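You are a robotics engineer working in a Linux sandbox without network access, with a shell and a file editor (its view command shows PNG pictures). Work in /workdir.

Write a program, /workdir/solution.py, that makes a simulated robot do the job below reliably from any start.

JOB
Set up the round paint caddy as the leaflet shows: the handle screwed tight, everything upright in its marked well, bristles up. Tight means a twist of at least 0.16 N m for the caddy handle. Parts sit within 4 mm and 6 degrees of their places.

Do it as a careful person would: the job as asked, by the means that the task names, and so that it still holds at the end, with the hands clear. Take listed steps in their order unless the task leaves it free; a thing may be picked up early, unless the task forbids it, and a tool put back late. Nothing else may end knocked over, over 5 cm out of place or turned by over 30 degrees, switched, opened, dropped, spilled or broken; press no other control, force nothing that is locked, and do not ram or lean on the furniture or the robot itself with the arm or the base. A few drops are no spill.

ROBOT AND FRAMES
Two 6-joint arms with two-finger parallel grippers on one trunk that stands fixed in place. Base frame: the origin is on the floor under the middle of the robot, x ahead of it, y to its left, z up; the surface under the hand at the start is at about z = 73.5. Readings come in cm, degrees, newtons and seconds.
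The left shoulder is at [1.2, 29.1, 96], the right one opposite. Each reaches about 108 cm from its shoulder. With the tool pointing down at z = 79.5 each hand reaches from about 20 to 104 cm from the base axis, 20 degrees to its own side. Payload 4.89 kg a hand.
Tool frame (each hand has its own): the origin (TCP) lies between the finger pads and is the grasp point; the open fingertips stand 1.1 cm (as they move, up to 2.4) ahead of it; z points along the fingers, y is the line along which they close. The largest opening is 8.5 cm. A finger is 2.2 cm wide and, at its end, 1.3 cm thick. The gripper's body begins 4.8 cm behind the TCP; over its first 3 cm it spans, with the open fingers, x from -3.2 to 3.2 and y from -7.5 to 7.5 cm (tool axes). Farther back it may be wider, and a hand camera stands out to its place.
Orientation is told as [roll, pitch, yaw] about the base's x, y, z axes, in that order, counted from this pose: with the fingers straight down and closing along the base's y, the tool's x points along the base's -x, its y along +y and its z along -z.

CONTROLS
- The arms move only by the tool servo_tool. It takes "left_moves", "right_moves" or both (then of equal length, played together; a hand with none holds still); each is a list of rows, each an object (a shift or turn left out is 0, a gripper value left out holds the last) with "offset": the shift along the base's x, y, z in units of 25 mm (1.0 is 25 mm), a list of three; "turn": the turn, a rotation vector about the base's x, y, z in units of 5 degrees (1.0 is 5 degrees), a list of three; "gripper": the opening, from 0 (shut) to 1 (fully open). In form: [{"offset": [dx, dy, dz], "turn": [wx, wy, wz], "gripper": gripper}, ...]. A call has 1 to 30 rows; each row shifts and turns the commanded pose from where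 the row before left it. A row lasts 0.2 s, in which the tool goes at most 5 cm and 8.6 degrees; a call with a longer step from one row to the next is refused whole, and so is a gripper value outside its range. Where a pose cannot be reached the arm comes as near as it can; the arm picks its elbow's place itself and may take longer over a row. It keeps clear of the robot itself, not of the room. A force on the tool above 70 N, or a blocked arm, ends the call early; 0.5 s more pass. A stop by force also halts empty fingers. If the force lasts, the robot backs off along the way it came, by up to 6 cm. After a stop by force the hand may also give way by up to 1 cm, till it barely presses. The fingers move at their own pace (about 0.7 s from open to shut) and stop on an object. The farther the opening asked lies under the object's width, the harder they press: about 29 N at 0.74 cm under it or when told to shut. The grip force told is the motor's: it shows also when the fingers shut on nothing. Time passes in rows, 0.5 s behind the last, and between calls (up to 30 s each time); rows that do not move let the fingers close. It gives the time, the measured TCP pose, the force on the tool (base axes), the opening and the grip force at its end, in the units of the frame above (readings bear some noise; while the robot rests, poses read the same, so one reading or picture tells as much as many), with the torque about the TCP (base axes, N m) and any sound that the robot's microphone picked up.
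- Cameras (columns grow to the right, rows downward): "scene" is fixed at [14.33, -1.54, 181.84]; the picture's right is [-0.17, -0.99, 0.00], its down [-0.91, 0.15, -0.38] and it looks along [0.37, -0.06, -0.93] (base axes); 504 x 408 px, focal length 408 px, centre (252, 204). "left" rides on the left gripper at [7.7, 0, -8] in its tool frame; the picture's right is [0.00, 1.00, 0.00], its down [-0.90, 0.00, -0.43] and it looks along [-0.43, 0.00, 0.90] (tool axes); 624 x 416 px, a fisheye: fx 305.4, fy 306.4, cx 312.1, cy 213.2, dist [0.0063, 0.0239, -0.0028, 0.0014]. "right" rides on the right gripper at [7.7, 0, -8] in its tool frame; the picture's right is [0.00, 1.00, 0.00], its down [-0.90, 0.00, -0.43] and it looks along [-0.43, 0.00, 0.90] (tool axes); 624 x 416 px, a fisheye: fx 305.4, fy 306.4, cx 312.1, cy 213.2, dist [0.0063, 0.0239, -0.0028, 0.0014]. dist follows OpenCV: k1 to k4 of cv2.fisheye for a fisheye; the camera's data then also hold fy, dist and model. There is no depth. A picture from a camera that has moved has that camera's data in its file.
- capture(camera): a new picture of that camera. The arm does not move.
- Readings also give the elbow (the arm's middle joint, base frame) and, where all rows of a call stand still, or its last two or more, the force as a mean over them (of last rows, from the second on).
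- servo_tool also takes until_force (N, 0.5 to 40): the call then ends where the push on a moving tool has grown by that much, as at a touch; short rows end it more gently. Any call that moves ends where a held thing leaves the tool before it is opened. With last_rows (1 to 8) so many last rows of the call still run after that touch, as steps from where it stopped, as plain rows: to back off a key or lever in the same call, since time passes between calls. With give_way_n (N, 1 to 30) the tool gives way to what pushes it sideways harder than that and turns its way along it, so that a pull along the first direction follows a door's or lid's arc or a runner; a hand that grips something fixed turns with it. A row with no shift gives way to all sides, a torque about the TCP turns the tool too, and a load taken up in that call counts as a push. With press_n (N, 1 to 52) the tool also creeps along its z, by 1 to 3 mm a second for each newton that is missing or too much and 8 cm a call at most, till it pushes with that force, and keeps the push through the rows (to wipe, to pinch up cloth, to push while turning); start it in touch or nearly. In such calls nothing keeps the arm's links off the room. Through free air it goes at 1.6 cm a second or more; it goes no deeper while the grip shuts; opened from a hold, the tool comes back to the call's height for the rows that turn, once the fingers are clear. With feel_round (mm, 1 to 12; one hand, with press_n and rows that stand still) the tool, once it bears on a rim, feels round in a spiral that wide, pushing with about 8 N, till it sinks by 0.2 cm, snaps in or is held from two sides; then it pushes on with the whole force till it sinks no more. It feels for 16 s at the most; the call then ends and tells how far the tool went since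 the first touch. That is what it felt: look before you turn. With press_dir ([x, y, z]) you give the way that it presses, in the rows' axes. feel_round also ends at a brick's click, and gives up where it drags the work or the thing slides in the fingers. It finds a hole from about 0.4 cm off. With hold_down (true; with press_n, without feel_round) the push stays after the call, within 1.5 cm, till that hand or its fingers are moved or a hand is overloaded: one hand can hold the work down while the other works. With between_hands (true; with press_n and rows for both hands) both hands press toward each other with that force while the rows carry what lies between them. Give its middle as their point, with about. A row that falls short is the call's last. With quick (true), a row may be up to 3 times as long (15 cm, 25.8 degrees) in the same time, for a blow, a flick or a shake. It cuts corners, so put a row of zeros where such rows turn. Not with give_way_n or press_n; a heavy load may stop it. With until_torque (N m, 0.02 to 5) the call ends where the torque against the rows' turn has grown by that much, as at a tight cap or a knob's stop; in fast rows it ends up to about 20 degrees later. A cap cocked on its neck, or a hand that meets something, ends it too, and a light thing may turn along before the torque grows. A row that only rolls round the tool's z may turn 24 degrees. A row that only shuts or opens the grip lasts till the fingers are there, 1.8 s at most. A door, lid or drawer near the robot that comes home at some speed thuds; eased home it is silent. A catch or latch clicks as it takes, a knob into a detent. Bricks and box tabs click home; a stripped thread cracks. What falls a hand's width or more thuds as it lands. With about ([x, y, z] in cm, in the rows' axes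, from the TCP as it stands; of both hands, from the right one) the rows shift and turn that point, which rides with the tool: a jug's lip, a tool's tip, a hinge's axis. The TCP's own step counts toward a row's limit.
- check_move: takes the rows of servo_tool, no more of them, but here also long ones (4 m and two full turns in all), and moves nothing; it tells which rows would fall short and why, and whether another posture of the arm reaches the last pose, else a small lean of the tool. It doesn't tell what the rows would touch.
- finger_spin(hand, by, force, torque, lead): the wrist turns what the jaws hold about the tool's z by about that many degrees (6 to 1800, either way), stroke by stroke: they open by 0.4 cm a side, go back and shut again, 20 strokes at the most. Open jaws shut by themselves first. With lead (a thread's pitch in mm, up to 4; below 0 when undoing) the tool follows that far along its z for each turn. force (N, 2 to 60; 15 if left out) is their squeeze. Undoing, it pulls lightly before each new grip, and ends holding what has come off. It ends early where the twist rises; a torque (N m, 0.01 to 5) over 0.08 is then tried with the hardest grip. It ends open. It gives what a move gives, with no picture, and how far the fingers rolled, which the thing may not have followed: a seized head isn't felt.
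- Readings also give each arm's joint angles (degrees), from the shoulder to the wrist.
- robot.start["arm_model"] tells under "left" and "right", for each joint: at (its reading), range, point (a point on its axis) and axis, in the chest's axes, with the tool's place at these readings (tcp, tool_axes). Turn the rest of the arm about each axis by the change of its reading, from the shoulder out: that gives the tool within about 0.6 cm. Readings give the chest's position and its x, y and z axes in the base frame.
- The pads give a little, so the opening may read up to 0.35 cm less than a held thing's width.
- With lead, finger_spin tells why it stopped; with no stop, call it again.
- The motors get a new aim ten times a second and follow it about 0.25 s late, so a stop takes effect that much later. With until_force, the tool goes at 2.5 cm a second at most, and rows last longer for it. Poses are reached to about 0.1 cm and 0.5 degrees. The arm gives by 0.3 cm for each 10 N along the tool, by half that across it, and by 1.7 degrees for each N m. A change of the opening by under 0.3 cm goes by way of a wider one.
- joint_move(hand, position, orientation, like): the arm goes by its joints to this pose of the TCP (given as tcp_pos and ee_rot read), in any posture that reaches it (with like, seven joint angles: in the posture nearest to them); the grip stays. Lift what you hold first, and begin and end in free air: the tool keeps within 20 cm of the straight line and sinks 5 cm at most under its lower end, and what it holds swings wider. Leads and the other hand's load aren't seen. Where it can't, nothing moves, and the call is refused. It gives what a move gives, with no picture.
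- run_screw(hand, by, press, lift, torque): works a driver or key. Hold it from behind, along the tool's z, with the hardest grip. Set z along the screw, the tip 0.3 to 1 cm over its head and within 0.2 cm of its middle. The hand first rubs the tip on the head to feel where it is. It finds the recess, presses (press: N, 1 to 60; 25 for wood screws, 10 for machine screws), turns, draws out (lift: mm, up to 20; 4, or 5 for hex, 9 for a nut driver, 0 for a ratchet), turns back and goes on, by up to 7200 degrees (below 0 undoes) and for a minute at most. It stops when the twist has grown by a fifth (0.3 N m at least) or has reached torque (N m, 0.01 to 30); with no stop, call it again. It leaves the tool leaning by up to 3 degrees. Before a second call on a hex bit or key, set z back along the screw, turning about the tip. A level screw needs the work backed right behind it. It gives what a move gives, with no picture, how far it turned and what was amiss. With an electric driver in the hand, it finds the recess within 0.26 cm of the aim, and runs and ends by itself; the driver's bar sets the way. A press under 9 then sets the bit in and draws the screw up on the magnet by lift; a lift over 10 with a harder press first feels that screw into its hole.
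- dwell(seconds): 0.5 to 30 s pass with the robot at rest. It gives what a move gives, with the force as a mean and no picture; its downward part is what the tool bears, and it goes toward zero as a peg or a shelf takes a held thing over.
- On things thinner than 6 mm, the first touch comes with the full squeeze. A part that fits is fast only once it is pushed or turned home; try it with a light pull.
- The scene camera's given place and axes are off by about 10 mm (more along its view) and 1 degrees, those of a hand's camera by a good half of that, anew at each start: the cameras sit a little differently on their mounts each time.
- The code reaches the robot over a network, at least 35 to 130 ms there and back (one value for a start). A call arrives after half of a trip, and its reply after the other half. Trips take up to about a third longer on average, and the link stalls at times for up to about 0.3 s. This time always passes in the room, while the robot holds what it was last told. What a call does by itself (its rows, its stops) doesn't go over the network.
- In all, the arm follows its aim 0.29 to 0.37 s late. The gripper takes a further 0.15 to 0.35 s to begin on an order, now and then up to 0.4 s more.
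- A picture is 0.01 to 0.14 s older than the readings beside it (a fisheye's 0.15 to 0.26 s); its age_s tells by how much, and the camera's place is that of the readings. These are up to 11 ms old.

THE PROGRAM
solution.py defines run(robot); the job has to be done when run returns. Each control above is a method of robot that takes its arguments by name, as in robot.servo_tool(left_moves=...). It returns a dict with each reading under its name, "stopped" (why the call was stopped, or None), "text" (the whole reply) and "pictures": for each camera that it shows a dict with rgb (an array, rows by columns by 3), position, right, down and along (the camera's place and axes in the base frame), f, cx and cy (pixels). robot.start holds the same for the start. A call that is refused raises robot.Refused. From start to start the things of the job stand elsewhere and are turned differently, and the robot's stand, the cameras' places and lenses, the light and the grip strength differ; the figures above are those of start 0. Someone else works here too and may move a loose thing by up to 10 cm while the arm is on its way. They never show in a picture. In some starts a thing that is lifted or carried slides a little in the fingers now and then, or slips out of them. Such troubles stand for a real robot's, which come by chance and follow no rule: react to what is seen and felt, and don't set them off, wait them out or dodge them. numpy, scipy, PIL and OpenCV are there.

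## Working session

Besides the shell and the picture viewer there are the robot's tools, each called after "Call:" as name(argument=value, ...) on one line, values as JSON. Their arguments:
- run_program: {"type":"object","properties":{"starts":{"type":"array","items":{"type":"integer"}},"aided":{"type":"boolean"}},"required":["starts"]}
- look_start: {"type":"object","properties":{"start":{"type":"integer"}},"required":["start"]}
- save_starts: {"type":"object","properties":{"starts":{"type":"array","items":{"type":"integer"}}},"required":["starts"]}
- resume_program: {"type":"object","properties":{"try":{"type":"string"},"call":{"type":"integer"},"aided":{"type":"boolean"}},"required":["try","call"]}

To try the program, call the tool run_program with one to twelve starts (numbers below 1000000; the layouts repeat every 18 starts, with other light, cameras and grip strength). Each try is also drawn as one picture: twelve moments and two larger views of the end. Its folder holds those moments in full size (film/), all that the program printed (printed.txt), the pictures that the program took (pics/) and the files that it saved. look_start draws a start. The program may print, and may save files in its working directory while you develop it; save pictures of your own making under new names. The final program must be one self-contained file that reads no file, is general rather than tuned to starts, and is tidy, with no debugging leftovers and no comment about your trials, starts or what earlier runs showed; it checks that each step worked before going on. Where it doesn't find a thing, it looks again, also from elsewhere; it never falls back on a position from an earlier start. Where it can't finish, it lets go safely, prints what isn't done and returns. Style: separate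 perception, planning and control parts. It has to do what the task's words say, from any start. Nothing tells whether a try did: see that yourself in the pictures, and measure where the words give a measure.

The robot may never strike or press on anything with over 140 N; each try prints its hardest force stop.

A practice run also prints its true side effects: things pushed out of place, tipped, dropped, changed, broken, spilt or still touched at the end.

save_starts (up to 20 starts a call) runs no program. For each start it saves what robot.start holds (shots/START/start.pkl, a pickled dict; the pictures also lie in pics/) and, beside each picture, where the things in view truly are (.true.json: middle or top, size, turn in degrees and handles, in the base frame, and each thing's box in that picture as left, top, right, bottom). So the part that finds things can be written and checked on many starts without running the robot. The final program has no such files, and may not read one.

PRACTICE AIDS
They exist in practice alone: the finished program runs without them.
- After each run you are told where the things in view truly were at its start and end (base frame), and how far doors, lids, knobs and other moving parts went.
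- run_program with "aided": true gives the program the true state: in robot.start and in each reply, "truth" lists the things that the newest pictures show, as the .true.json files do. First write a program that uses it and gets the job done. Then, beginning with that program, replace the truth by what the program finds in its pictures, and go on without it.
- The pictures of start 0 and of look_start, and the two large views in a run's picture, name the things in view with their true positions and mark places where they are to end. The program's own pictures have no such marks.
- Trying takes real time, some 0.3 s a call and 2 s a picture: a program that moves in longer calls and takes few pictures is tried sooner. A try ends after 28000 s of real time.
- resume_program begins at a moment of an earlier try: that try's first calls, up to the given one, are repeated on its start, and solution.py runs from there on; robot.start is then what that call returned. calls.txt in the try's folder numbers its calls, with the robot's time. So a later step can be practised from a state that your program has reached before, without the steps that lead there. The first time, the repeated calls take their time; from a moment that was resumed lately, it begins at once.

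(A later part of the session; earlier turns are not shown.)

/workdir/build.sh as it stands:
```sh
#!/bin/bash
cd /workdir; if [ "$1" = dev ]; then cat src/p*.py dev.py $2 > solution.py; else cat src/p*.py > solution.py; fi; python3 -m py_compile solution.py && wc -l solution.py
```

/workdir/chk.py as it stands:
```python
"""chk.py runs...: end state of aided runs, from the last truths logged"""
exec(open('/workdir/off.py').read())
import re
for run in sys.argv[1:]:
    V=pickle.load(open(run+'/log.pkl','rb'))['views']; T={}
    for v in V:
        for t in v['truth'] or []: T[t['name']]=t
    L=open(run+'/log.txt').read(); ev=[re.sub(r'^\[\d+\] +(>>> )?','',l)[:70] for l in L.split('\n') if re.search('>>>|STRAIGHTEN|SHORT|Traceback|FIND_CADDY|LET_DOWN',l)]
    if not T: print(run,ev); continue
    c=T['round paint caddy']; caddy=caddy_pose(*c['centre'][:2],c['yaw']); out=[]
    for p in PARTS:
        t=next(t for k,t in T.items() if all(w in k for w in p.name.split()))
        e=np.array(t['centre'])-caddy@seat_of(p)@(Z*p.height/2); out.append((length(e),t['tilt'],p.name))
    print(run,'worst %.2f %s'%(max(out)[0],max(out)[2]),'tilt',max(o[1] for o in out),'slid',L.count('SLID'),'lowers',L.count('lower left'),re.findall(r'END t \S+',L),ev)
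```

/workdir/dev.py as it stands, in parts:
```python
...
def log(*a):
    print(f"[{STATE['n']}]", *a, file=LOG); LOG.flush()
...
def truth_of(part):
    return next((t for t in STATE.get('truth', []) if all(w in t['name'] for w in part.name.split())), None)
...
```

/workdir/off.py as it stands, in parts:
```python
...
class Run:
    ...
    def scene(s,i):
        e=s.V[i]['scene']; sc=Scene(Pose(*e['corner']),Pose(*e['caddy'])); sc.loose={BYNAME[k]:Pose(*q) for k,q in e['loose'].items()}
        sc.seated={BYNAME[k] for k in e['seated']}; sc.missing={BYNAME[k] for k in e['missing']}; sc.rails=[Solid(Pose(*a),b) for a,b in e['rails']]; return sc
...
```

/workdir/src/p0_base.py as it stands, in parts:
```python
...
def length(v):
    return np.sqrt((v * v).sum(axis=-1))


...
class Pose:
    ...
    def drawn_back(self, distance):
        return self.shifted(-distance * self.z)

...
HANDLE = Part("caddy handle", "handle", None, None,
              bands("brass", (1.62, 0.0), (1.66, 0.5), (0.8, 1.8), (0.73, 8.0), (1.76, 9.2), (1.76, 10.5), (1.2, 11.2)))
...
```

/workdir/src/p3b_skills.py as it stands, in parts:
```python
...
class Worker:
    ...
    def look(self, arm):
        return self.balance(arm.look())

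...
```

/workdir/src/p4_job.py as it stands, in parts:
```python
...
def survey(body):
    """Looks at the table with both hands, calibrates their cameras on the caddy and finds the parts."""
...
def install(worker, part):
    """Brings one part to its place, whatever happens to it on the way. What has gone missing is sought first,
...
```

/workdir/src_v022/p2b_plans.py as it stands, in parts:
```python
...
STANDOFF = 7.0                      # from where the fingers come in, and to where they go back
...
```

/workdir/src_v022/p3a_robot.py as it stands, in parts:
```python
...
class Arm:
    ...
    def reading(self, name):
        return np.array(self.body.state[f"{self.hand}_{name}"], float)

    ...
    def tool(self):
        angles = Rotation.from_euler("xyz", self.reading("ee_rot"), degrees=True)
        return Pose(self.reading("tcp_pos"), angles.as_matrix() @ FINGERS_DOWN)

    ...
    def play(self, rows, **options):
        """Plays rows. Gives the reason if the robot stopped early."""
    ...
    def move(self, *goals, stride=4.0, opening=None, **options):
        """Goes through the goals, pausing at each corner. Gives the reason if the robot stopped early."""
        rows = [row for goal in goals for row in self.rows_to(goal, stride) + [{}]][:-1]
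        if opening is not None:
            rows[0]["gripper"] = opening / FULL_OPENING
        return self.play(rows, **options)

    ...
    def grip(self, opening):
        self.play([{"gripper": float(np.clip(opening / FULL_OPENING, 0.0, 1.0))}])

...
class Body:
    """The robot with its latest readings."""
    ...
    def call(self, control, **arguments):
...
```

Call:
run_program(starts=[208,209,210,211,213,215,216,217], aided=true)

```text
start 208: the program ran to its end; ended at 1046 s after 542 calls; force stops 0; side effects: none; picture: runs/025_start208/film.png
truly, at the start (base frame, cm): round paint caddy middle [65.6, 4.5, 76.3], turned 6.0 degrees; sealed base coat jar middle [49.2, -30.7, 77.2], turned 92.0 degrees; sealed silver glitter bottle middle [53.7, 48.8, 79.3], turned 103.0 degrees; sealed gold glitter bottle middle [56.4, -35.1, 79.3], turned 6.0 degrees; sealed silver metallic bottle middle [61.4, -24.8, 78.6], turned 109.0 degrees; sealed gold metallic bottle middle [49.2, 25.9, 78.6], turned 180.0 degrees; sealed pearl metallic bottle middle [56.2, 38.4, 78.6], turned -172.0 degrees; sealed flake pot middle [48.8, 40.9, 76.8], turned 155.0 degrees; blue mixing beaker middle [62.2, 31.7, 76.3], turned -102.0 degrees; fine detail brush middle [82.2, -20.1, 75.1], turned 4.0 degrees; narrow chip brush middle [77.7, -20.5, 75.1], turned 4.0 degrees; wide chip brush middle [70.9, -21.0, 75.1], turned 4.0 degrees; caddy handle middle [56.6, -14.2, 79.1], turned 54.0 degrees; brass knob middle [53.0, -44.5, 74.4], turned 90.0 degrees; brass knob middle [60.0, -44.5, 74.4], turned 90.0 degrees; brush rest middle [75.6, -19.6, 74.3], turned -86.0 degrees
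truly, at the end (base frame, cm): round paint caddy middle [65.6, 4.5, 76.3], turned 5.0 degrees; sealed base coat jar middle [56.2, 5.0, 78.4], turned 119.0 degrees; sealed silver glitter bottle middle [57.8, -0.6, 80.5], turned 16.0 degrees; sealed gold glitter bottle middle [61.4, -3.9, 80.5], turned 25.0 degrees; sealed silver metallic bottle middle [66.4, -4.8, 79.8], turned 115.0 degrees; sealed gold metallic bottle middle [71.1, -3.1, 79.8], turned 171.0 degrees; sealed pearl metallic bottle middle [74.2, 0.9, 79.8], turned 105.0 degrees; sealed flake pot middle [74.7, 6.1, 78.0], turned 105.0 degrees; blue mixing beaker middle [72.0, 11.4, 77.5], turned -115.0 degrees; fine detail brush middle [67.4, 13.7, 83.1], turned -42.0 degrees; narrow chip brush middle [63.2, 13.6, 83.1], turned 14.0 degrees; wide chip brush middle [58.5, 10.8, 83.1], turned 48.0 degrees; caddy handle middle [65.6, 4.5, 83.5], turned 82.0 degrees; brass knob middle [53.0, -44.5, 74.4], turned 90.0 degrees; easel mast middle [59.0, -50.5, 74.2], turned -90.0 degrees; easel mast middle [59.0, -55.5, 74.2], turned -90.0 degrees
The caddy is set up.

start 209: the program ran to its end; ended at 1086 s after 563 calls; force stops 0; side effects: none; picture: runs/025_start209/film.png
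truly, at the start (base frame, cm): round paint caddy middle [63.3, 4.1, 76.3], turned -178.0 degrees; sealed base coat jar middle [55.3, -22.9, 77.2], turned 4.0 degrees; sealed silver glitter bottle middle [41.1, 28.3, 79.3], turned -45.0 degrees; sealed gold glitter bottle middle [49.2, -30.3, 79.3], turned 176.0 degrees; sealed silver metallic bottle middle [55.1, -13.6, 78.6], turned -94.0 degrees; sealed gold metallic bottle middle [46.8, 39.0, 78.6], turned -66.0 degrees; sealed pearl metallic bottle middle [44.2, 3.4, 78.6], turned 172.0 degrees; sealed flake pot middle [59.5, 23.5, 76.8], turned -25.0 degrees; blue mixing beaker middle [50.1, 26.7, 76.3], turned -141.0 degrees; fine detail brush middle [75.2, -19.8, 75.1], turned 3.0 degrees; narrow chip brush middle [70.7, -20.0, 75.1], turned 3.0 degrees; wide chip brush middle [64.0, -20.3, 75.1], turned 3.0 degrees; caddy handle middle [46.8, -13.6, 79.1], turned 86.0 degrees; little moon picture middle [69.5, -46.5, 79.8], turned -90.0 degrees; picture holder middle [69.5, -46.5, 75.0], turned -90.0 degrees; brass knob middle [55.0, -44.5, 74.4], turned 90.0 degrees
truly, at the end (base frame, cm): round paint caddy middle [63.3, 4.1, 76.3], turned -179.0 degrees; sealed base coat jar middle [72.6, 3.0, 78.4], turned 12.0 degrees; sealed silver glitter bottle middle [71.4, 8.8, 80.5], turned -123.0 degrees; sealed gold glitter bottle middle [67.8, 12.3, 80.5], turned -138.0 degrees; sealed silver metallic bottle middle [63.0, 13.5, 79.8], turned -47.0 degrees; sealed gold metallic bottle middle [58.3, 12.2, 79.8], turned -69.0 degrees; sealed pearl metallic bottle middle [54.9, 8.4, 79.8], turned -155.0 degrees; sealed flake pot middle [53.9, 3.0, 78.0], turned -48.0 degrees; blue mixing beaker middle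 [56.4, -2.4, 77.5], turned -134.0 degrees; fine detail brush middle [61.0, -4.9, 83.1], turned -30.0 degrees; narrow chip brush middle [64.9, -5.1, 83.1], turned 10.0 degrees; wide chip brush middle [69.8, -2.7, 83.1], turned -136.0 degrees; caddy handle middle [63.3, 4.1, 83.5], turned 111.0 degrees; easel mast middle [54.0, -50.5, 74.2], turned -90.0 degrees; easel mast middle [54.0, -55.5, 74.2], turned -90.0 degrees; brass knob middle [48.0, -44.5, 74.4], turned 90.0 degrees
Trying again: the fingers did not get hold of the mixing beaker.
Trying again: the silver glitter slipped out of the fingers.
Trying again: the gold metallic slipped out of the fingers.
The caddy is set up.

start 210: the program ran to its end; ended at 1228 s after 642 calls; force stops 0; side effects: none; picture: runs/025_start210/film.png
truly, at the start (base frame, cm): round paint caddy middle [66.1, 9.3, 76.3], turned 91.0 degrees; sealed base coat jar middle [52.1, -9.4, 77.2], turned -78.0 degrees; sealed silver glitter bottle middle [52.0, 38.5, 79.3], turned 71.0 degrees; sealed gold glitter bottle middle [64.1, -28.5, 79.3], turned 172.0 degrees; sealed silver metallic bottle middle [62.3, -10.5, 78.6], turned 57.0 degrees; sealed gold metallic bottle middle [48.9, 23.8, 78.6], turned 155.0 degrees; sealed pearl metallic bottle middle [55.6, 50.0, 78.6], turned -49.0 degrees; sealed flake pot middle [61.2, 43.2, 76.8], turned -161.0 degrees; blue mixing beaker middle [64.6, 33.9, 76.3], turned -19.0 degrees; fine detail brush middle [81.9, -16.7, 75.1], turned -3.0 degrees; narrow chip brush middle [77.4, -16.5, 75.1], turned -3.0 degrees; wide chip brush middle [70.6, -16.1, 75.1], turned -3.0 degrees; caddy handle middle [51.5, -19.1, 79.1], turned -65.0 degrees; leaflet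 middle [79.7, 45.5, 86.8], turned -90.0 degrees; brass knob middle [53.0, -39.5, 74.4], turned 90.0 degrees; brass knob middle [60.0, -39.5, 74.4], turned 90.0 degrees
truly, at the end (base frame, cm): round paint caddy middle [66.1, 9.3, 76.3], turned 90.0 degrees; sealed base coat jar middle [64.8, 0.0, 78.4], turned -71.0 degrees; sealed silver glitter bottle middle [70.5, 1.0, 80.5], turned 95.0 degrees; sealed gold glitter bottle middle [74.3, 4.5, 80.5], turned -159.0 degrees; sealed silver metallic bottle middle [75.5, 9.3, 79.8], turned -10.0 degrees; sealed gold metallic bottle middle [74.2, 14.2, 79.8], turned 125.0 degrees; sealed pearl metallic bottle middle [70.5, 17.5, 79.8], turned -78.0 degrees; sealed flake pot middle [65.3, 18.6, 78.0], turned -166.0 degrees; blue mixing beaker middle [59.8, 16.3, 77.5], turned -36.0 degrees; fine detail brush middle [57.0, 11.8, 83.1], turned -133.0 degrees; narrow chip brush middle [56.8, 7.8, 83.1], turned -81.0 degrees; wide chip brush middle [59.3, 2.8, 83.1], turned 133.0 degrees; caddy handle middle [66.1, 9.3, 83.5], turned -28.0 degrees; easel mast middle [59.0, -50.5, 74.2], turned -90.0 degrees; easel base middle [57.5, -64.0, 76.1], turned -90.0 degrees; easel mast middle [59.0, -45.5, 74.2], turned -90.0 degrees
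Trying again: the silver glitter slipped out of the fingers.
Trying again: the silver metallic slipped out of the fingers.
The caddy is set up.

start 211: the program ran to its end; ended at 993 s after 511 calls; force stops 0; side effects: none; picture: runs/025_start211/film.png
truly, at the start (base frame, cm): round paint caddy middle [75.6, -4.8, 76.3], turned -93.0 degrees; sealed base coat jar middle [66.3, -24.9, 77.2], turned -173.0 degrees; sealed silver glitter bottle middle [57.9, 10.5, 79.3], turned 13.0 degrees; sealed gold glitter bottle middle [78.6, -46.9, 79.3], turned 128.0 degrees; sealed silver metallic bottle middle [68.8, -32.6, 78.6], turned 124.0 degrees; sealed gold metallic bottle middle [75.1, 31.8, 78.6], turned 95.0 degrees; sealed pearl metallic bottle middle [58.0, 19.2, 78.6], turned 5.0 degrees; sealed flake pot middle [63.9, 20.7, 76.8], turned 172.0 degrees; blue mixing beaker middle [71.7, 15.6, 76.3], turned -157.0 degrees; fine detail brush middle [88.7, -33.1, 75.1], turned 3.0 degrees; narrow chip brush middle [84.2, -33.3, 75.1], turned 3.0 degrees; wide chip brush middle [77.4, -33.6, 75.1], turned 3.0 degrees; caddy handle middle [61.7, -41.6, 79.1], turned 11.0 degrees; brass knob middle [63.0, -54.5, 74.4], turned 90.0 degrees; brass knob middle [70.0, -54.5, 74.4], turned 90.0 degrees; brush rest middle [82.1, -32.4, 74.3], turned -87.0 degrees
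truly, at the end (base frame, cm): round paint caddy middle [75.6, -4.8, 76.3], turned -93.0 degrees; sealed base coat jar middle [77.3, 4.4, 78.4], turned -136.0 degrees; sealed silver glitter bottle middle [71.7, 3.7, 80.5], turned 13.0 degrees; sealed gold glitter bottle middle [67.8, 0.4, 80.5], turned 169.0 degrees; sealed silver metallic bottle middle [66.3, -4.4, 79.8], turned -149.0 degrees; sealed gold metallic bottle middle [67.3, -9.3, 79.8], turned 63.0 degrees; sealed pearl metallic bottle middle [70.8, -13.0, 79.8], turned -45.0 degrees; sealed flake pot middle [76.0, -14.3, 78.0], turned 159.0 degrees; blue mixing beaker middle [81.6, -12.0, 77.5], turned -179.0 degrees; fine detail brush middle [84.6, -7.8, 83.1], turned 71.0 degrees; narrow chip brush middle [84.9, -3.8, 83.1], turned 96.0 degrees; wide chip brush middle [82.8, 1.2, 83.1], turned 130.0 degrees; caddy handle middle [75.6, -4.8, 83.5], turned 48.0 degrees; brass knob middle [63.0, -54.5, 74.4], turned 90.0 degrees; easel mast middle [69.0, -60.5, 74.2], turned -90.0 degrees; brass knob middle [70.0, -54.5, 74.4], turned 90.0 degrees
The caddy is set up.

start 213: the program ran to its end; ended at 1007 s after 508 calls; force stops 0; side effects: none; picture: runs/025_start213/film.png
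truly, at the start (base frame, cm): round paint caddy middle [78.5, -6.0, 76.3], turned -90.0 degrees; sealed base coat jar middle [67.2, -25.5, 77.2], turned 139.0 degrees; sealed silver glitter bottle middle [68.5, 13.4, 79.3], turned -152.0 degrees; sealed gold glitter bottle middle [68.5, -37.2, 79.3], turned -155.0 degrees; sealed silver metallic bottle middle [82.3, -42.8, 78.6], turned -66.0 degrees; sealed gold metallic bottle middle [78.9, 11.5, 78.6], turned 114.0 degrees; sealed pearl metallic bottle middle [64.9, 25.2, 78.6], turned -91.0 degrees; sealed flake pot middle [72.3, 34.8, 76.8], turned -77.0 degrees; blue mixing beaker middle [77.4, 22.2, 76.3], turned -103.0 degrees; fine detail brush middle [97.0, -32.6, 75.1], turned -12.0 degrees; narrow chip brush middle [92.6, -31.6, 75.1], turned -12.0 degrees; wide chip brush middle [85.9, -30.2, 75.1], turned -12.0 degrees; caddy handle middle [66.6, -43.6, 79.1], turned -72.0 degrees; brass knob middle [68.0, -54.5, 74.4], turned 90.0 degrees; brass knob middle [75.0, -54.5, 74.4], turned 90.0 degrees; easel mast middle [74.0, -60.5, 74.2], turned -90.0 degrees
truly, at the end (base frame, cm): round paint caddy middle [78.4, -6.0, 76.3], turned -91.0 degrees; sealed base coat jar middle [79.8, 3.4, 78.4], turned 176.0 degrees; sealed silver glitter bottle middle [74.1, 2.3, 80.5], turned -156.0 degrees; sealed gold glitter bottle middle [70.5, -1.1, 80.5], turned -111.0 degrees; sealed silver metallic bottle middle [69.1, -5.9, 79.8], turned 39.0 degrees; sealed gold metallic bottle middle [70.2, -10.8, 79.8], turned 144.0 degrees; sealed pearl metallic bottle middle [73.9, -14.4, 79.8], turned -134.0 degrees; sealed flake pot middle [79.1, -15.3, 78.0], turned -88.0 degrees; blue mixing beaker middle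 [84.5, -13.0, 77.5], turned -92.0 degrees; fine detail brush middle [87.4, -8.6, 83.1], turned 58.0 degrees; narrow chip brush middle [87.7, -4.6, 83.1], turned 98.0 degrees; wide chip brush middle [85.4, 0.3, 83.1], turned 132.0 degrees; caddy handle middle [78.4, -6.0, 83.5], turned -64.0 degrees; brass knob middle [68.0, -54.5, 74.4], turned 90.0 degrees; easel mast middle [74.0, -60.5, 74.2], turned -90.0 degrees; brass knob middle [75.0, -54.5, 74.4], turned 90.0 degrees
The caddy is set up.

start 215: the program ran to its end; ended at 1049 s after 545 calls; force stops 0; side effects: none; picture: runs/025_start215/film.png
truly, at the start (base frame, cm): round paint caddy middle [73.5, -11.0, 76.3], turned -90.0 degrees; sealed base coat jar middle [69.8, -35.3, 77.2], turned -69.0 degrees; sealed silver glitter bottle middle [71.4, 30.6, 79.3], turned 135.0 degrees; sealed gold glitter bottle middle [60.8, -34.8, 79.3], turned 90.0 degrees; sealed silver metallic bottle middle [60.0, -50.2, 78.6], turned 138.0 degrees; sealed gold metallic bottle middle [67.5, 7.3, 78.6], turned 127.0 degrees; sealed pearl metallic bottle middle [69.0, 22.7, 78.6], turned -91.0 degrees; sealed flake pot middle [72.9, 16.1, 76.8], turned 15.0 degrees; blue mixing beaker middle [64.0, 16.0, 76.3], turned -160.0 degrees; fine detail brush middle [91.2, -38.0, 75.1], turned -16.0 degrees; narrow chip brush middle [86.9, -36.8, 75.1], turned -16.0 degrees; wide chip brush middle [80.4, -34.9, 75.1], turned -16.0 degrees; caddy handle middle [68.4, -49.4, 79.1], turned -105.0 degrees; brass knob middle [63.0, -59.5, 74.4], turned 90.0 degrees; brass knob middle [70.0, -59.5, 74.4], turned 90.0 degrees; easel mast middle [69.0, -65.5, 74.2], turned -90.0 degrees
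truly, at the end (base frame, cm): round paint caddy middle [73.5, -11.0, 76.3], turned -90.0 degrees; sealed base coat jar middle [74.7, -1.6, 78.4], turned -16.0 degrees; sealed silver glitter bottle middle [69.1, -2.7, 80.5], turned 146.0 degrees; sealed gold glitter bottle middle [65.5, -6.2, 80.5], turned 104.0 degrees; sealed silver metallic bottle middle [64.1, -10.9, 79.8], turned -100.0 degrees; sealed gold metallic bottle middle [65.3, -15.9, 79.8], turned 113.0 degrees; sealed pearl metallic bottle middle [69.1, -19.3, 79.8], turned -118.0 degrees; sealed flake pot middle [74.3, -20.3, 78.0], turned -70.0 degrees; blue mixing beaker middle [79.7, -17.9, 77.5], turned 168.0 degrees; fine detail brush middle [82.5, -13.5, 83.1], turned 0.0 degrees; narrow chip brush middle [82.7, -9.5, 83.1], turned 99.0 degrees; wide chip brush middle [80.4, -4.5, 83.1], turned 133.0 degrees; caddy handle middle [73.5, -11.0, 83.5], turned -65.0 degrees; brass knob middle [63.0, -59.5, 74.4], turned 90.0 degrees; brass knob middle [70.0, -59.5, 74.4], turned 90.0 degrees; easel mast middle [69.0, -65.5, 74.2], turned -90.0 degrees
The caddy is set up.

start 216: the program ran to its end; ended at 998 s after 484 calls; force stops 0; side effects: none; picture: runs/025_start216/film.png
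truly, at the start (base frame, cm): round paint caddy middle [58.5, -6.0, 76.3], turned -90.0 degrees; sealed base coat jar middle [43.1, -26.6, 77.2], turned 142.0 degrees; sealed silver glitter bottle middle [52.8, 27.6, 79.3], turned -42.0 degrees; sealed gold glitter bottle middle [50.8, -46.4, 79.3], turned 131.0 degrees; sealed silver metallic bottle middle [50.5, -24.3, 78.6], turned -87.0 degrees; sealed gold metallic bottle middle [53.1, 11.4, 78.6], turned 113.0 degrees; sealed pearl metallic bottle middle [51.5, 18.2, 78.6], turned 6.0 degrees; sealed flake pot middle [49.0, 40.1, 76.8], turned -11.0 degrees; blue mixing beaker middle [44.5, 18.8, 76.3], turned -174.0 degrees; fine detail brush middle [72.1, -29.3, 75.1], turned 10.0 degrees; narrow chip brush middle [67.7, -30.1, 75.1], turned 10.0 degrees; wide chip brush middle [61.0, -31.3, 75.1], turned 10.0 degrees; caddy handle middle [61.5, -44.3, 79.1], turned -122.0 degrees; brass knob middle [48.0, -54.5, 74.4], turned 90.0 degrees; brass knob middle [55.0, -54.5, 74.4], turned 90.0 degrees; brush rest middle [65.5, -29.4, 74.3], turned -80.0 degrees
truly, at the end (base frame, cm): round paint caddy middle [58.5, -5.9, 76.3], turned -90.0 degrees; sealed base coat jar middle [59.7, 3.4, 78.4], turned 134.0 degrees; sealed silver glitter bottle middle [54.0, 2.3, 80.5], turned -59.0 degrees; sealed gold glitter bottle middle [50.4, -1.1, 80.5], turned -170.0 degrees; sealed silver metallic bottle middle [49.2, -6.0, 79.8], turned -133.0 degrees; sealed gold metallic bottle middle [50.4, -10.8, 79.8], turned 100.0 degrees; sealed pearl metallic bottle middle [54.1, -14.2, 79.8], turned -37.0 degrees; sealed flake pot middle [59.4, -15.4, 78.0], turned -36.0 degrees; blue mixing beaker middle [64.8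, -13.0, 77.5], turned 124.0 degrees; fine detail brush middle [67.5, -8.5, 83.1], turned -90.0 degrees; narrow chip brush middle [67.8, -4.5, 83.1], turned -81.0 degrees; wide chip brush middle [65.3, 0.4, 83.1], turned -47.0 degrees; caddy handle middle [58.5, -5.9, 83.5], turned -83.0 degrees; brass knob middle [48.0, -54.5, 74.4], turned 90.0 degrees; brass knob middle [55.0, -54.5, 74.4], turned 90.0 degrees; easel mast middle [54.0, -60.5, 74.2], turned -90.0 degrees
Trying again: the mixing beaker is no longer where it was.
The caddy is set up.

start 217: the program ran to its end; ended at 911 s after 460 calls; force stops 0; side effects: none; picture: runs/025_start217/film.png
truly, at the start (base frame, cm): round paint caddy middle [70.0, 10.1, 76.3], turned -92.0 degrees; sealed base coat jar middle [57.9, -11.2, 77.2], turned 10.0 degrees; sealed silver glitter bottle middle [57.5, 33.5, 79.3], turned 127.0 degrees; sealed gold glitter bottle middle [59.0, -21.6, 79.3], turned -149.0 degrees; sealed silver metallic bottle middle [65.4, -31.7, 78.6], turned 179.0 degrees; sealed gold metallic bottle middle [65.0, 47.3, 78.6], turned 63.0 degrees; sealed pearl metallic bottle middle [57.5, 41.2, 78.6], turned -107.0 degrees; sealed flake pot middle [68.6, 32.1, 76.8], turned -98.0 degrees; blue mixing beaker middle [65.3, 57.5, 76.3], turned -167.0 degrees; fine detail brush middle [85.6, -14.6, 75.1], turned -2.0 degrees; narrow chip brush middle [81.1, -14.4, 75.1], turned -2.0 degrees; wide chip brush middle [74.3, -14.1, 75.1], turned -2.0 degrees; caddy handle middle [64.8, -14.9, 79.1], turned 82.0 degrees; brass knob middle [65.0, -39.5, 74.4], turned 90.0 degrees; brass knob middle [58.0, -39.5, 74.4], turned 90.0 degrees; leaflet middle [83.1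, 48.2, 86.8], turned -90.0 degrees
truly, at the end (base frame, cm): round paint caddy middle [70.0, 10.1, 76.3], turned -92.0 degrees; sealed base coat jar middle [71.6, 19.4, 78.4], turned 60.0 degrees; sealed silver glitter bottle middle [66.0, 18.5, 80.5], turned 107.0 degrees; sealed gold glitter bottle middle [62.1, 15.3, 80.5], turned -122.0 degrees; sealed silver metallic bottle middle [60.7, 10.5, 79.8], turned -93.0 degrees; sealed gold metallic bottle middle [61.8, 5.6, 79.8], turned 17.0 degrees; sealed pearl metallic bottle middle [65.2, 2.1, 79.8], turned -121.0 degrees; sealed flake pot middle [70.5, 0.8, 78.0], turned -111.0 degrees; blue mixing beaker middle [76.0, 2.9, 77.5], turned 158.0 degrees; fine detail brush middle [79.0, 7.2, 83.1], turned -126.0 degrees; narrow chip brush middle [79.4, 11.3, 83.1], turned 97.0 degrees; wide chip brush middle [77.1, 16.3, 83.1], turned 131.0 degrees; caddy handle middle [70.0, 10.1, 83.5], turned 104.0 degrees; easel base middle [62.5, -64.0, 76.1], turned -90.0 degrees; easel mast middle [64.0, -50.5, 74.2], turned -90.0 degrees; brass knob middle [58.0, -39.5, 74.4], turned 90.0 degrees
The caddy is set up.
```

```bash
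cd /workdir; python3 chk.py runs/025_* | cut -c1-150; grep -h -B4 -A8 "slipped" runs/025_*/log.txt runs/023_start192/log.txt runs/022_*/log.txt | grep -E "slipped|find_missing|  stop|grip|PASS" | cut -c1-190 | head -60; grep -h "  stop" runs/02[2-5]*/log.txt | grep -v -E "force on the tool changed|finger_spin" | cut -c1-120 | sed -E 's/^\[[0-9]+\]//; s/[0-9.-]+/N/g' | cut -c1-100 | sort | uniq -c
```

```text
runs/025_start208 worst 0.16 flake pot tilt 0 slid 1 lowers 13 ['END t 1046.2'] ['STRAIGHTEN', 'STRAIGHTEN', 'The caddy is set up.']
runs/025_start209 worst 0.21 gold glitter tilt 1 slid 2 lowers 14 ['END t 1085.7'] ['Trying again: the fingers did not get hold of the mixing beaker.'
runs/025_start210 worst 0.15 gold glitter tilt 0 slid 4 lowers 21 ['END t 1227.7'] ['Trying again: the silver glitter slipped out of the fingers.', 'T
runs/025_start211 worst 0.15 pearl metallic tilt 0 slid 2 lowers 12 ['END t 993.0'] ['The caddy is set up.']
runs/025_start213 worst 0.19 pearl metallic tilt 1 slid 0 lowers 15 ['END t 1007.0'] ['The caddy is set up.']
runs/025_start215 worst 0.15 gold metallic tilt 0 slid 5 lowers 15 ['END t 1048.8'] ['The caddy is set up.']
runs/025_start216 worst 0.16 flake pot tilt 0 slid 1 lowers 13 ['END t 997.6'] ['Trying again: the mixing beaker is no longer where it was.', 'The cad
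runs/025_start217 worst 0.17 pearl metallic tilt 0 slid 0 lowers 12 ['END t 910.5'] ['The caddy is set up.']
[216]  grip r [41.04 28.19 80.9 ] [ 0.1  0.2 60.2] F[ 0.2  0.2 -0.1] o3.49 width 3.36 err [ 0.01 -0.02 -0.1 ]
[220]   stop servo_tool stopped in row 21 (right hand): the held thing left the tool; the comm ['heard: thud'] r [57.9  17.55 96.75] [-0.2  0.1 -6.1] F[0.4 0.9 0.3] o0.0 
[220] >>> Trying again: the silver glitter slipped out of the fingers.
[233]  find_missing v44,45,46,47 missing [] {'silver glitter': ([50.9, 22.3, 79.3], np.float64(1.0))}
[243]  grip l [50.77 22.34 80.8 ] [  0.2   0.1 -15. ] F[-0.7 -0.3  0.5] o3.47 width 3.36 err [ 0.05 -0.04 -0.  ]
[305]  grip r [46.8  39.01 80.84] [ -0.1 -14.8  60.3] F[-0.2 -1.   0.6] o3.49 width 3.36 err [-0.07 -0.05 -0.02]
[309]   stop servo_tool stopped in row 19 (right hand): the held thing left the tool; the comm ['heard: thud'] r [56.2  13.18 93.41] [  0.  -14.9  48.6] F[-0.5 -0.4  0. ] o0.0 
[309] >>> Trying again: the gold metallic slipped out of the fingers.
[322]  find_missing v64,65,66,67 missing [] {'gold metallic': ([52.5, 21.9, 78.6], np.float64(1.0))}
[331]  grip r [52.44 21.92 80.85] [-0.2  0.  45.1] F[-0.6 -0.4  2.6] o3.49 width 3.36 err [-0.03  0.06 -0.05]
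[249]  grip l [52.04 38.48 80.74] [-0.1 -0.1 15.1] F[ 0.  -0.3  0.6] o3.49 width 3.36 err [-0.11 -0.04  0.06]
[253]   stop servo_tool stopped in row 11 (left hand): the held thing left the tool; the comma ['heard: thud'] l [51.83 38.49 98.86] [ 0.  -0.1 15.1] F[ 0.5 -0.4 -0.2] o0.02 
[253] >>> Trying again: the silver glitter slipped out of the fingers.
[265]  find_missing v50,51,52,53 missing [] {'silver glitter': ([51.9, 38.6, 79.3], np.float64(1.0))}
[277]  grip l [51.77 38.55 80.76] [ 0.   0.  15.1] F[-0.1 -1.6  0.9] o3.41 width 3.36 err [ 0.11 -0.01  0.04]
[397]  grip l [ 62.34 -10.53  80.7 ] [  0.    0.  -29.8] F[ 0.2 -0.2  0.3] o3.48 width 3.36 err [-0.01  0.09  0.1 ]
[401]   stop servo_tool stopped in row 11 (left hand): the held thing left the tool; the comma [] l [ 62.23 -10.67  96.42] [  0.1  -0.1 -30. ] F[ 0.1 -0.4  0. ] o0.0 
[401] >>> Trying again: the silver metallic slipped out of the fingers.
[414]  find_missing v77,78,79,80 missing [] {'silver metallic': ([62.3, -10.6, 78.6], np.float64(1.0))}
[426]  grip l [ 62.46 -10.69  80.67] [  0.    0.4 -30. ] F[0.4 0.1 0.4] o3.43 width 3.36 err [-0.11  0.01  0.13]
[180]  grip l [52.01 38.62 80.77] [ 0.   0.  14.8] F[ 0.  -0.1  0.2] o3.49 width 3.36 err [-0.03  0.06  0.03]
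[184]   stop servo_tool stopped in row 10 (left hand): the held thing left the tool; the comma [] l [51.92 38.71 97.43] [-0.1 -0.2 14.8] F[-0.3 -0.1 -0.3] o0.01 
[184] >>> Trying again: the silver glitter slipped out of the fingers.
[196]  find_missing v39,40,41,42 missing [] {'silver glitter': ([52.1, 38.7, 79.3], np.float64(1.0))}
[206]  grip l [52.07 38.56 80.85] [-0.1 -0.3 15.1] F[ 0.  -0.2  0.6] o3.46 width 3.36 err [ 0.02 -0.1  -0.05]
[317]  grip l [ 70.63 -13.76  76.87] [  0.5  -0.1 -92.2] F[ 1.1 -0.6  0.5] o1.58 width 1.60 err [-0.01 -0.1  -0.09]
[320] PASS_OVER
[322]   stop servo_tool stopped in row 9 (left hand): the held thing left the tool; the comman ['heard: thud'] l [57.23 38.74 91.64] [ -11.7  -35.4 -119.8] F[0.1 0.2 0. ] o0.01 
[322] >>> Trying again: the wide brush slipped out of the fingers.
[334]  find_missing v66,67,68,69 missing [] {'wide brush': ([52.5, 36.2, 73.8], np.float64(0.0))}
[344]  grip l [53.74 38.24 76.04] [   1.1   -0.5 -123.1] F[-0.7  0.1  0.1] o1.58 width 1.60 err [-0.02  0.01 -0.07]
[347] PASS_OVER
[121]  grip l [ 62.16 -10.64  79.26] [  0.3  -0.1 -30.1] F[0.  0.6 2.9] o5.54 width 5.64 err [-0.06 -0.05 -0.06]
[125]   stop servo_tool stopped in row 12 (left hand): the held thing left the tool; the comma ['heard: thud'] l [ 62.06 -10.53  97.53] [  0.3  -0.4 -30.2] F[ 1.1 -0.7 -0.1] o0.0 
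[125] >>> Trying again: the base coat jar slipped out of the fingers.
[138]  find_missing v29,30,31,32 missing [] {'base coat jar': ([60.6, -13.3, 77.2], np.float64(1.0))}
[151]  grip l [ 60.66 -13.3   79.16] [  0.1   0.  -30.1] F[-0.8  0.9 -0.6] o5.52 width 5.64 err [-0.03  0.03  0.04]
[50]  grip r [ 46.73 -13.52  83.9 ] [-0.2 -0.2 15. ] F[-0.1 -0.2  0.8] o3.5 width 3.52 err [ 0.06  0.02 -0.  ]
[54]   stop servo_tool stopped in row 9 (right hand): the held thing left the tool; the comma [] r [ 49.37 -10.54  91.02] [-0.4 -0.2 17.6] F[ 0.  -0.2  0.3] o0.0 
[54] >>> Trying again: the caddy handle slipped out of the fingers.
[66]  find_missing v15,16,17,18 missing [] {'caddy handle': ([46.3, -13.1, 79.1], np.float64(1.0))}
[75]  grip r [ 46.39 -13.12  83.93] [ 0.1  0.  15. ] F[-0.6 -0.5  2.7] o3.43 width 3.52 err [-0.05 -0.01 -0.03]
[84]   stop servo_tool stopped in row 9 (right hand): the force on the tool changed by as muc [] r [63.27  4.04 89.62] [ 0.   0.  31.5] F[ 0.1 -0.4  0.4] o3.43 
[133]  grip l [59.4  23.53 79.34] [0.1 0.  0.1] F[-0.1  0.4 -1.4] o4.32 width 4.40 err [ 0.11 -0.02 -0.04]
[137]   stop servo_tool stopped in row 14 (left hand): the held thing left the tool; the comma [] l [55.8  10.41 90.52] [  0.    0.1 -15. ] F[-0.8 -0.5 -0.2] o0.0 
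[137] >>> Trying again: the flake pot slipped out of the fingers.
[149]  find_missing v31,32,33,34 missing ['flake pot'] {}
[161]  find_missing v35,36,37,38 missing ['flake pot'] {}
[242]  grip l [ 49.27 -30.26  80.8 ] [  0.1   0.1 -44.9] F[-0.4  0.  -0.1] o3.45 width 3.36 err [-0.07  0.06 -0.  ]
[246]   stop servo_tool stopped in row 23 (left hand): the held thing left the tool; the comma ['heard: thud'] l [58.9  -7.71 99.01] [ -0.3   0.1 -21.1] F[ 0.   0.1 -0.2] o0.0 
[246] >>> Trying again: the gold glitter slipped out of the fingers.
[259]  find_missing v56,57,58,59 missing [] {'gold glitter': ([54.3, -25.2, 75.2], np.float64(0.0))}
[270]  grip r [ 54.02 -27.45  75.66] [  0.4  60.2 -93.9] F[ 0.  -0.2  0.7] o3.46 width 3.36 err [ 0.04 -0.13 -0.01]
[280]   stop servo_tool stopped in row 25 (right hand): the force on the tool changed by as mu [] r [67.61 12.61 82.71] [ -0.7 -29.6 -29.2] F[-3.  -0.7  1.1] o3.46 
      3    stop servo_tool stopped in row N (left hand): the held thing left the tool; the comma ['heard: th
      1    stop servo_tool stopped in row N (left hand): the held thing left the tool; the comma [] l [ N N 
      1    stop servo_tool stopped in row N (left hand): the held thing left the tool; the comma [] l [N  N 
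      1    stop servo_tool stopped in row N (left hand): the held thing left the tool; the comma [] l [N N N
      1    stop servo_tool stopped in row N (left hand): the held thing left the tool; the comman ['heard: t
      2    stop servo_tool stopped in row N (right hand): the held thing left the tool; the comm ['heard: th
      1    stop servo_tool stopped in row N (right hand): the held thing left the tool; the comma [] r [ N N
```

```bash
cd /workdir && grep -B1 -A3 "lower left [1-3]" runs/025_start210/log.txt | grep -E "PLAN|lower|SLID|SHOW|held|sinkage" | cut -c1-170 | head -24; cat > /tmp/x.py <<'EOF'

def _run(robot):
    body = Body(robot); worker = survey(body); install(worker, HANDLE)
    arm = max(body.arms.values(), key=lambda a: -length(a.tool.place[:2] - worker.scene.caddy.place[:2]))
    arm.move(arm.aim.drawn_back(-STANDOFF), stride=0.5); arm.grip(0.0)
    def tq():
        T = []
        for _ in range(6): body.call('dwell', seconds=0.5); T.append(arm.reading('ft_torque')[2])
        worker.look(arm); h = truth_of(HANDLE); c = next(t for t in STATE['truth'] if t['name'] == 'round paint caddy')
        log('TQ %.3f' % np.mean(T), 'tool yaw', arm.reading('ee_rot')[2], 'handle', h['yaw'], h['centre'], 'caddy', c['yaw'])
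    tq()
    for k in range(14):
        arm.play([{'turn': [0, 0, -0.14]}]); tq()
    arm.grip(6.0); tq(); arm.move(arm.aim.drawn_back(STANDOFF))
EOF
./build.sh dev /tmp/x.py
```

```text
[64]  lower left 1.29 err [-0.02  0.02  1.29] l [65.97  9.34 89.55] [ -0.1   0.  -14.2] F[0.2 0.1 0.6] o3.54
[71]  lower left 1.31 err [0.03 0.12 1.31] l [66.02  9.36 89.57] [  0.3   0.1 -14.7] F[-1.1 -0.2  0. ] o3.54
[72] SHOW_LOAD
[78]   held v18,17 LOCATE foot [ 0.09  0.   10.41] d [0.15 0.   0.05] swing 0.8 share 0.64 mid [54.33 29.18 93.7 ] [54.26 29.18 93.65] TRUE [54.3, 29.2, 93.7] tilt 0 yaw 
[87]  lower left 1.27 err [ 0.1  -0.08  1.27] l [66.19  9.36 89.58] [ -0.1  -1.1 -14.8] F[ 0.7 -0.8 -0.2] o3.54
[97]  lower left 0.46 err [0.11 0.19 0.46] l [65.96  9.35 88.77] [  0.2  -0.7 -14.3] F[1.1 2.5 0.1] o3.49
[340]  lower left 2.95 err [ 0.09 -0.1   2.95] l [74.22 14.04 84.9 ] [ -0.1   0.1 -28.5] F[-0.4  0.9 -0.8] o3.42
[347]  lower left 2.91 err [0.06 0.   2.91] l [74.2  14.11 84.86] [ -0.1  -0.1 -29. ] F[-0.6  1.5  0.6] o3.42
[348] SHOW_LOAD
[354]   held v69,68 LOCATE foot [-0.09  0.    8.09] d [-0.07  0.    0.84] swing -0.6 share 0.73 mid [54.44 29.31 93.31] [54.46 29.32 92.47] TRUE [54.5, 29.3, 92.5] tilt 0
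[364]  lower left 2.83 err [-0.01  0.14  2.83] l [74.25 14.14 85.62] [  0.2   0.8 -28.8] F[-0.6 -0.1 -1.6] o3.42
[373]  lower left 2.96 err [ 0.02 -0.02  2.96] l [73.93 14.22 85.75] [  0.1   0.2 -28.8] F[ 1.7  0.6 -0.4] o3.42
[381]  lower left 0.14 err [ 0.03 -0.06  0.14] l [74.24 14.21 82.93] [ -0.2   0.6 -28.9] F[-3.6 -1.3  0.7] o3.42
2428 solution.py
```

Call:
run_program(starts=[217,211], aided=true)

```text
start 217: the program ran to its end; ended at 389 s after 216 calls; force stops 0; side effects: none; picture: runs/026_start217/film.png
truly, at the start (base frame, cm): round paint caddy middle [70.0, 10.1, 76.3], turned -92.0 degrees; sealed base coat jar middle [57.9, -11.2, 77.2], turned 10.0 degrees; sealed silver glitter bottle middle [57.5, 33.5, 79.3], turned 127.0 degrees; sealed gold glitter bottle middle [59.0, -21.6, 79.3], turned -149.0 degrees; sealed silver metallic bottle middle [65.4, -31.7, 78.6], turned 179.0 degrees; sealed gold metallic bottle middle [65.0, 47.3, 78.6], turned 63.0 degrees; sealed pearl metallic bottle middle [57.5, 41.2, 78.6], turned -107.0 degrees; sealed flake pot middle [68.6, 32.1, 76.8], turned -98.0 degrees; blue mixing beaker middle [65.3, 57.5, 76.3], turned -167.0 degrees; fine detail brush middle [85.6, -14.6, 75.1], turned -2.0 degrees; narrow chip brush middle [81.1, -14.4, 75.1], turned -2.0 degrees; wide chip brush middle [74.3, -14.1, 75.1], turned -2.0 degrees; caddy handle middle [64.8, -14.9, 79.1], turned 82.0 degrees; brass knob middle [65.0, -39.5, 74.4], turned 90.0 degrees; brass knob middle [58.0, -39.5, 74.4], turned 90.0 degrees; leaflet middle [83.1, 48.2, 86.8], turned -90.0 degrees
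truly, at the end (base frame, cm): round paint caddy middle [70.0, 10.1, 76.3], turned -92.0 degrees; sealed base coat jar middle [57.9, -11.2, 77.2], turned 10.0 degrees; sealed silver glitter bottle middle [57.5, 33.5, 79.3], turned 127.0 degrees; sealed gold glitter bottle middle [59.0, -21.6, 79.3], turned -149.0 degrees; sealed silver metallic bottle middle [65.4, -31.7, 78.6], turned 179.0 degrees; sealed gold metallic bottle middle [65.0, 47.3, 78.6], turned 63.0 degrees; sealed pearl metallic bottle middle [57.5, 41.2, 78.6], turned -107.0 degrees; sealed flake pot middle [68.6, 32.1, 76.8], turned -98.0 degrees; blue mixing beaker middle [65.3, 57.5, 76.3], turned -167.0 degrees; fine detail brush middle [85.6, -14.6, 75.1], turned -2.0 degrees; narrow chip brush middle [81.1, -14.4, 75.1], turned -2.0 degrees; wide chip brush middle [74.3, -14.1, 75.1], turned -2.0 degrees; caddy handle middle [70.0, 10.1, 83.5], turned 95.0 degrees; brush rest middle [79.2, -13.3, 74.3], turned -92.0 degrees; leaflet middle [83.1, 48.2, 86.8], turned -90.0 degrees

start 211: the program ran to its end; ended at 392 s after 223 calls; force stops 0; side effects: none; picture: runs/026_start211/film.png
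truly, at the start (base frame, cm): round paint caddy middle [75.6, -4.8, 76.3], turned -93.0 degrees; sealed base coat jar middle [66.3, -24.9, 77.2], turned -173.0 degrees; sealed silver glitter bottle middle [57.9, 10.5, 79.3], turned 13.0 degrees; sealed gold glitter bottle middle [78.6, -46.9, 79.3], turned 128.0 degrees; sealed silver metallic bottle middle [68.8, -32.6, 78.6], turned 124.0 degrees; sealed gold metallic bottle middle [75.1, 31.8, 78.6], turned 95.0 degrees; sealed pearl metallic bottle middle [58.0, 19.2, 78.6], turned 5.0 degrees; sealed flake pot middle [63.9, 20.7, 76.8], turned 172.0 degrees; blue mixing beaker middle [71.7, 15.6, 76.3], turned -157.0 degrees; fine detail brush middle [88.7, -33.1, 75.1], turned 3.0 degrees; narrow chip brush middle [84.2, -33.3, 75.1], turned 3.0 degrees; wide chip brush middle [77.4, -33.6, 75.1], turned 3.0 degrees; caddy handle middle [61.7, -41.6, 79.1], turned 11.0 degrees; brass knob middle [63.0, -54.5, 74.4], turned 90.0 degrees; brass knob middle [70.0, -54.5, 74.4], turned 90.0 degrees; brush rest middle [82.1, -32.4, 74.3], turned -87.0 degrees
truly, at the end (base frame, cm): round paint caddy middle [75.6, -4.8, 76.3], turned -93.0 degrees; sealed base coat jar middle [66.3, -24.9, 77.2], turned -173.0 degrees; sealed silver glitter bottle middle [57.9, 10.5, 79.3], turned 13.0 degrees; sealed gold glitter bottle middle [78.6, -46.9, 79.3], turned 128.0 degrees; sealed silver metallic bottle middle [68.8, -32.6, 78.6], turned 124.0 degrees; sealed gold metallic bottle middle [75.1, 31.8, 78.6], turned 95.0 degrees; sealed pearl metallic bottle middle [58.0, 19.2, 78.6], turned 5.0 degrees; sealed flake pot middle [63.9, 20.7, 76.8], turned 172.0 degrees; blue mixing beaker middle [71.7, 15.6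, 76.3], turned -157.0 degrees; fine detail brush middle [88.7, -33.1, 75.1], turned 3.0 degrees; narrow chip brush middle [84.2, -33.3, 75.1], turned 3.0 degrees; wide chip brush middle [77.4, -33.6, 75.1], turned 3.0 degrees; caddy handle middle [75.6, -4.8, 83.5], turned 46.0 degrees; brush rest middle [82.1, -32.4, 74.3], turned -87.0 degrees; leaflet middle [89.5, 32.2, 86.8], turned -89.0 degrees
```

```bash
cd /workdir && grep -h -E "TQ|finger_spin" runs/026_*/log.txt | cut -c1-150
```

```text
[75]   stop finger_spin None [] r [75.61 -4.8  88.75] [  -0.4   -0.1 -127.4] F[0.3 0.4 0. ] o5.24 {'fingers rolled': 1040.0}
[76]   stop finger_spin the twist at the wrist rose to the torque asked for [] r [75.59 -4.8  88.8 ] [ 0.2 -0.2 13.1] F[-0.2 -0.1  0. ] o5.24 {'finger
[87] TQ -0.168 tool yaw 11.8 handle 48.0 [75.6, -4.8, 83.5] caddy -93.0
[96] TQ 0.107 tool yaw 11.3 handle 48.0 [75.6, -4.8, 83.5] caddy -93.0
[105] TQ 0.205 tool yaw 10.9 handle 48.0 [75.6, -4.8, 83.5] caddy -93.0
[114] TQ 0.200 tool yaw 10.1 handle 48.0 [75.6, -4.8, 83.5] caddy -93.0
[123] TQ 0.250 tool yaw 9.4 handle 47.0 [75.6, -4.8, 83.5] caddy -93.0
[132] TQ 0.245 tool yaw 8.7 handle 47.0 [75.6, -4.8, 83.5] caddy -93.0
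[141] TQ 0.212 tool yaw 8.1 handle 47.0 [75.6, -4.8, 83.5] caddy -93.0
[150] TQ 0.188 tool yaw 7.2 handle 47.0 [75.6, -4.8, 83.5] caddy -93.0
[159] TQ 0.060 tool yaw 6.3 handle 47.0 [75.6, -4.8, 83.5] caddy -93.0
[168] TQ 0.053 tool yaw 5.6 handle 47.0 [75.6, -4.8, 83.5] caddy -93.0
[177] TQ 0.070 tool yaw 5.0 handle 47.0 [75.6, -4.8, 83.5] caddy -93.0
[186] TQ 0.108 tool yaw 4.4 handle 47.0 [75.6, -4.8, 83.5] caddy -93.0
[195] TQ 0.138 tool yaw 3.5 handle 47.0 [75.6, -4.8, 83.5] caddy -93.0
[204] TQ 0.190 tool yaw 3.1 handle 47.0 [75.6, -4.8, 83.5] caddy -93.0
[213] TQ 0.178 tool yaw 2.3 handle 46.0 [75.6, -4.8, 83.5] caddy -93.0
[222] TQ 0.007 tool yaw 2.0 handle 46.0 [75.6, -4.8, 83.5] caddy -93.0
[68]   stop finger_spin None [] r [69.99 10.14 88.58] [   0.9   -0.4 -121.8] F[-0.2 -1.  -0.4] o5.23 {'fingers rolled': 1050.0}
[69]   stop finger_spin the twist at the wrist rose to the torque asked for [] r [70.01 10.13 88.52] [-0.5 -0.2 26.1] F[-0.5  0.1 -0.1] o5.24 {'finger
[80] TQ -0.037 tool yaw 27.7 handle 101.0 [70.0, 10.1, 83.5] caddy -92.0
[89] TQ 0.212 tool yaw 27.6 handle 101.0 [70.0, 10.1, 83.5] caddy -92.0
[98] TQ 0.227 tool yaw 26.9 handle 101.0 [70.0, 10.1, 83.5] caddy -92.0
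[107] TQ 0.230 tool yaw 26.3 handle 100.0 [70.0, 10.1, 83.5] caddy -92.0
[116] TQ 0.275 tool yaw 25.7 handle 100.0 [70.0, 10.1, 83.5] caddy -92.0
[125] TQ 0.252 tool yaw 24.8 handle 99.0 [70.0, 10.1, 83.5] caddy -92.0
[134] TQ 0.190 tool yaw 23.9 handle 98.0 [70.0, 10.1, 83.5] caddy -92.0
[143] TQ 0.162 tool yaw 23.0 handle 98.0 [70.0, 10.1, 83.5] caddy -92.0
[152] TQ 0.093 tool yaw 22.6 handle 98.0 [70.0, 10.1, 83.5] caddy -92.0
[161] TQ 0.155 tool yaw 21.8 handle 98.0 [70.0, 10.1, 83.5] caddy -92.0
[170] TQ 0.242 tool yaw 21.1 handle 97.0 [70.0, 10.1, 83.5] caddy -92.0
[179] TQ 0.232 tool yaw 20.5 handle 96.0 [70.0, 10.1, 83.5] caddy -92.0
[188] TQ 0.240 tool yaw 19.9 handle 96.0 [70.0, 10.1, 83.5] caddy -92.0
[197] TQ 0.253 tool yaw 19.3 handle 96.0 [70.0, 10.1, 83.5] caddy -92.0
[206] TQ 0.255 tool yaw 18.8 handle 95.0 [70.0, 10.1, 83.5] caddy -92.0
[215] TQ 0.017 tool yaw 18.3 handle 95.0 [70.0, 10.1, 83.5] caddy -92.0
```

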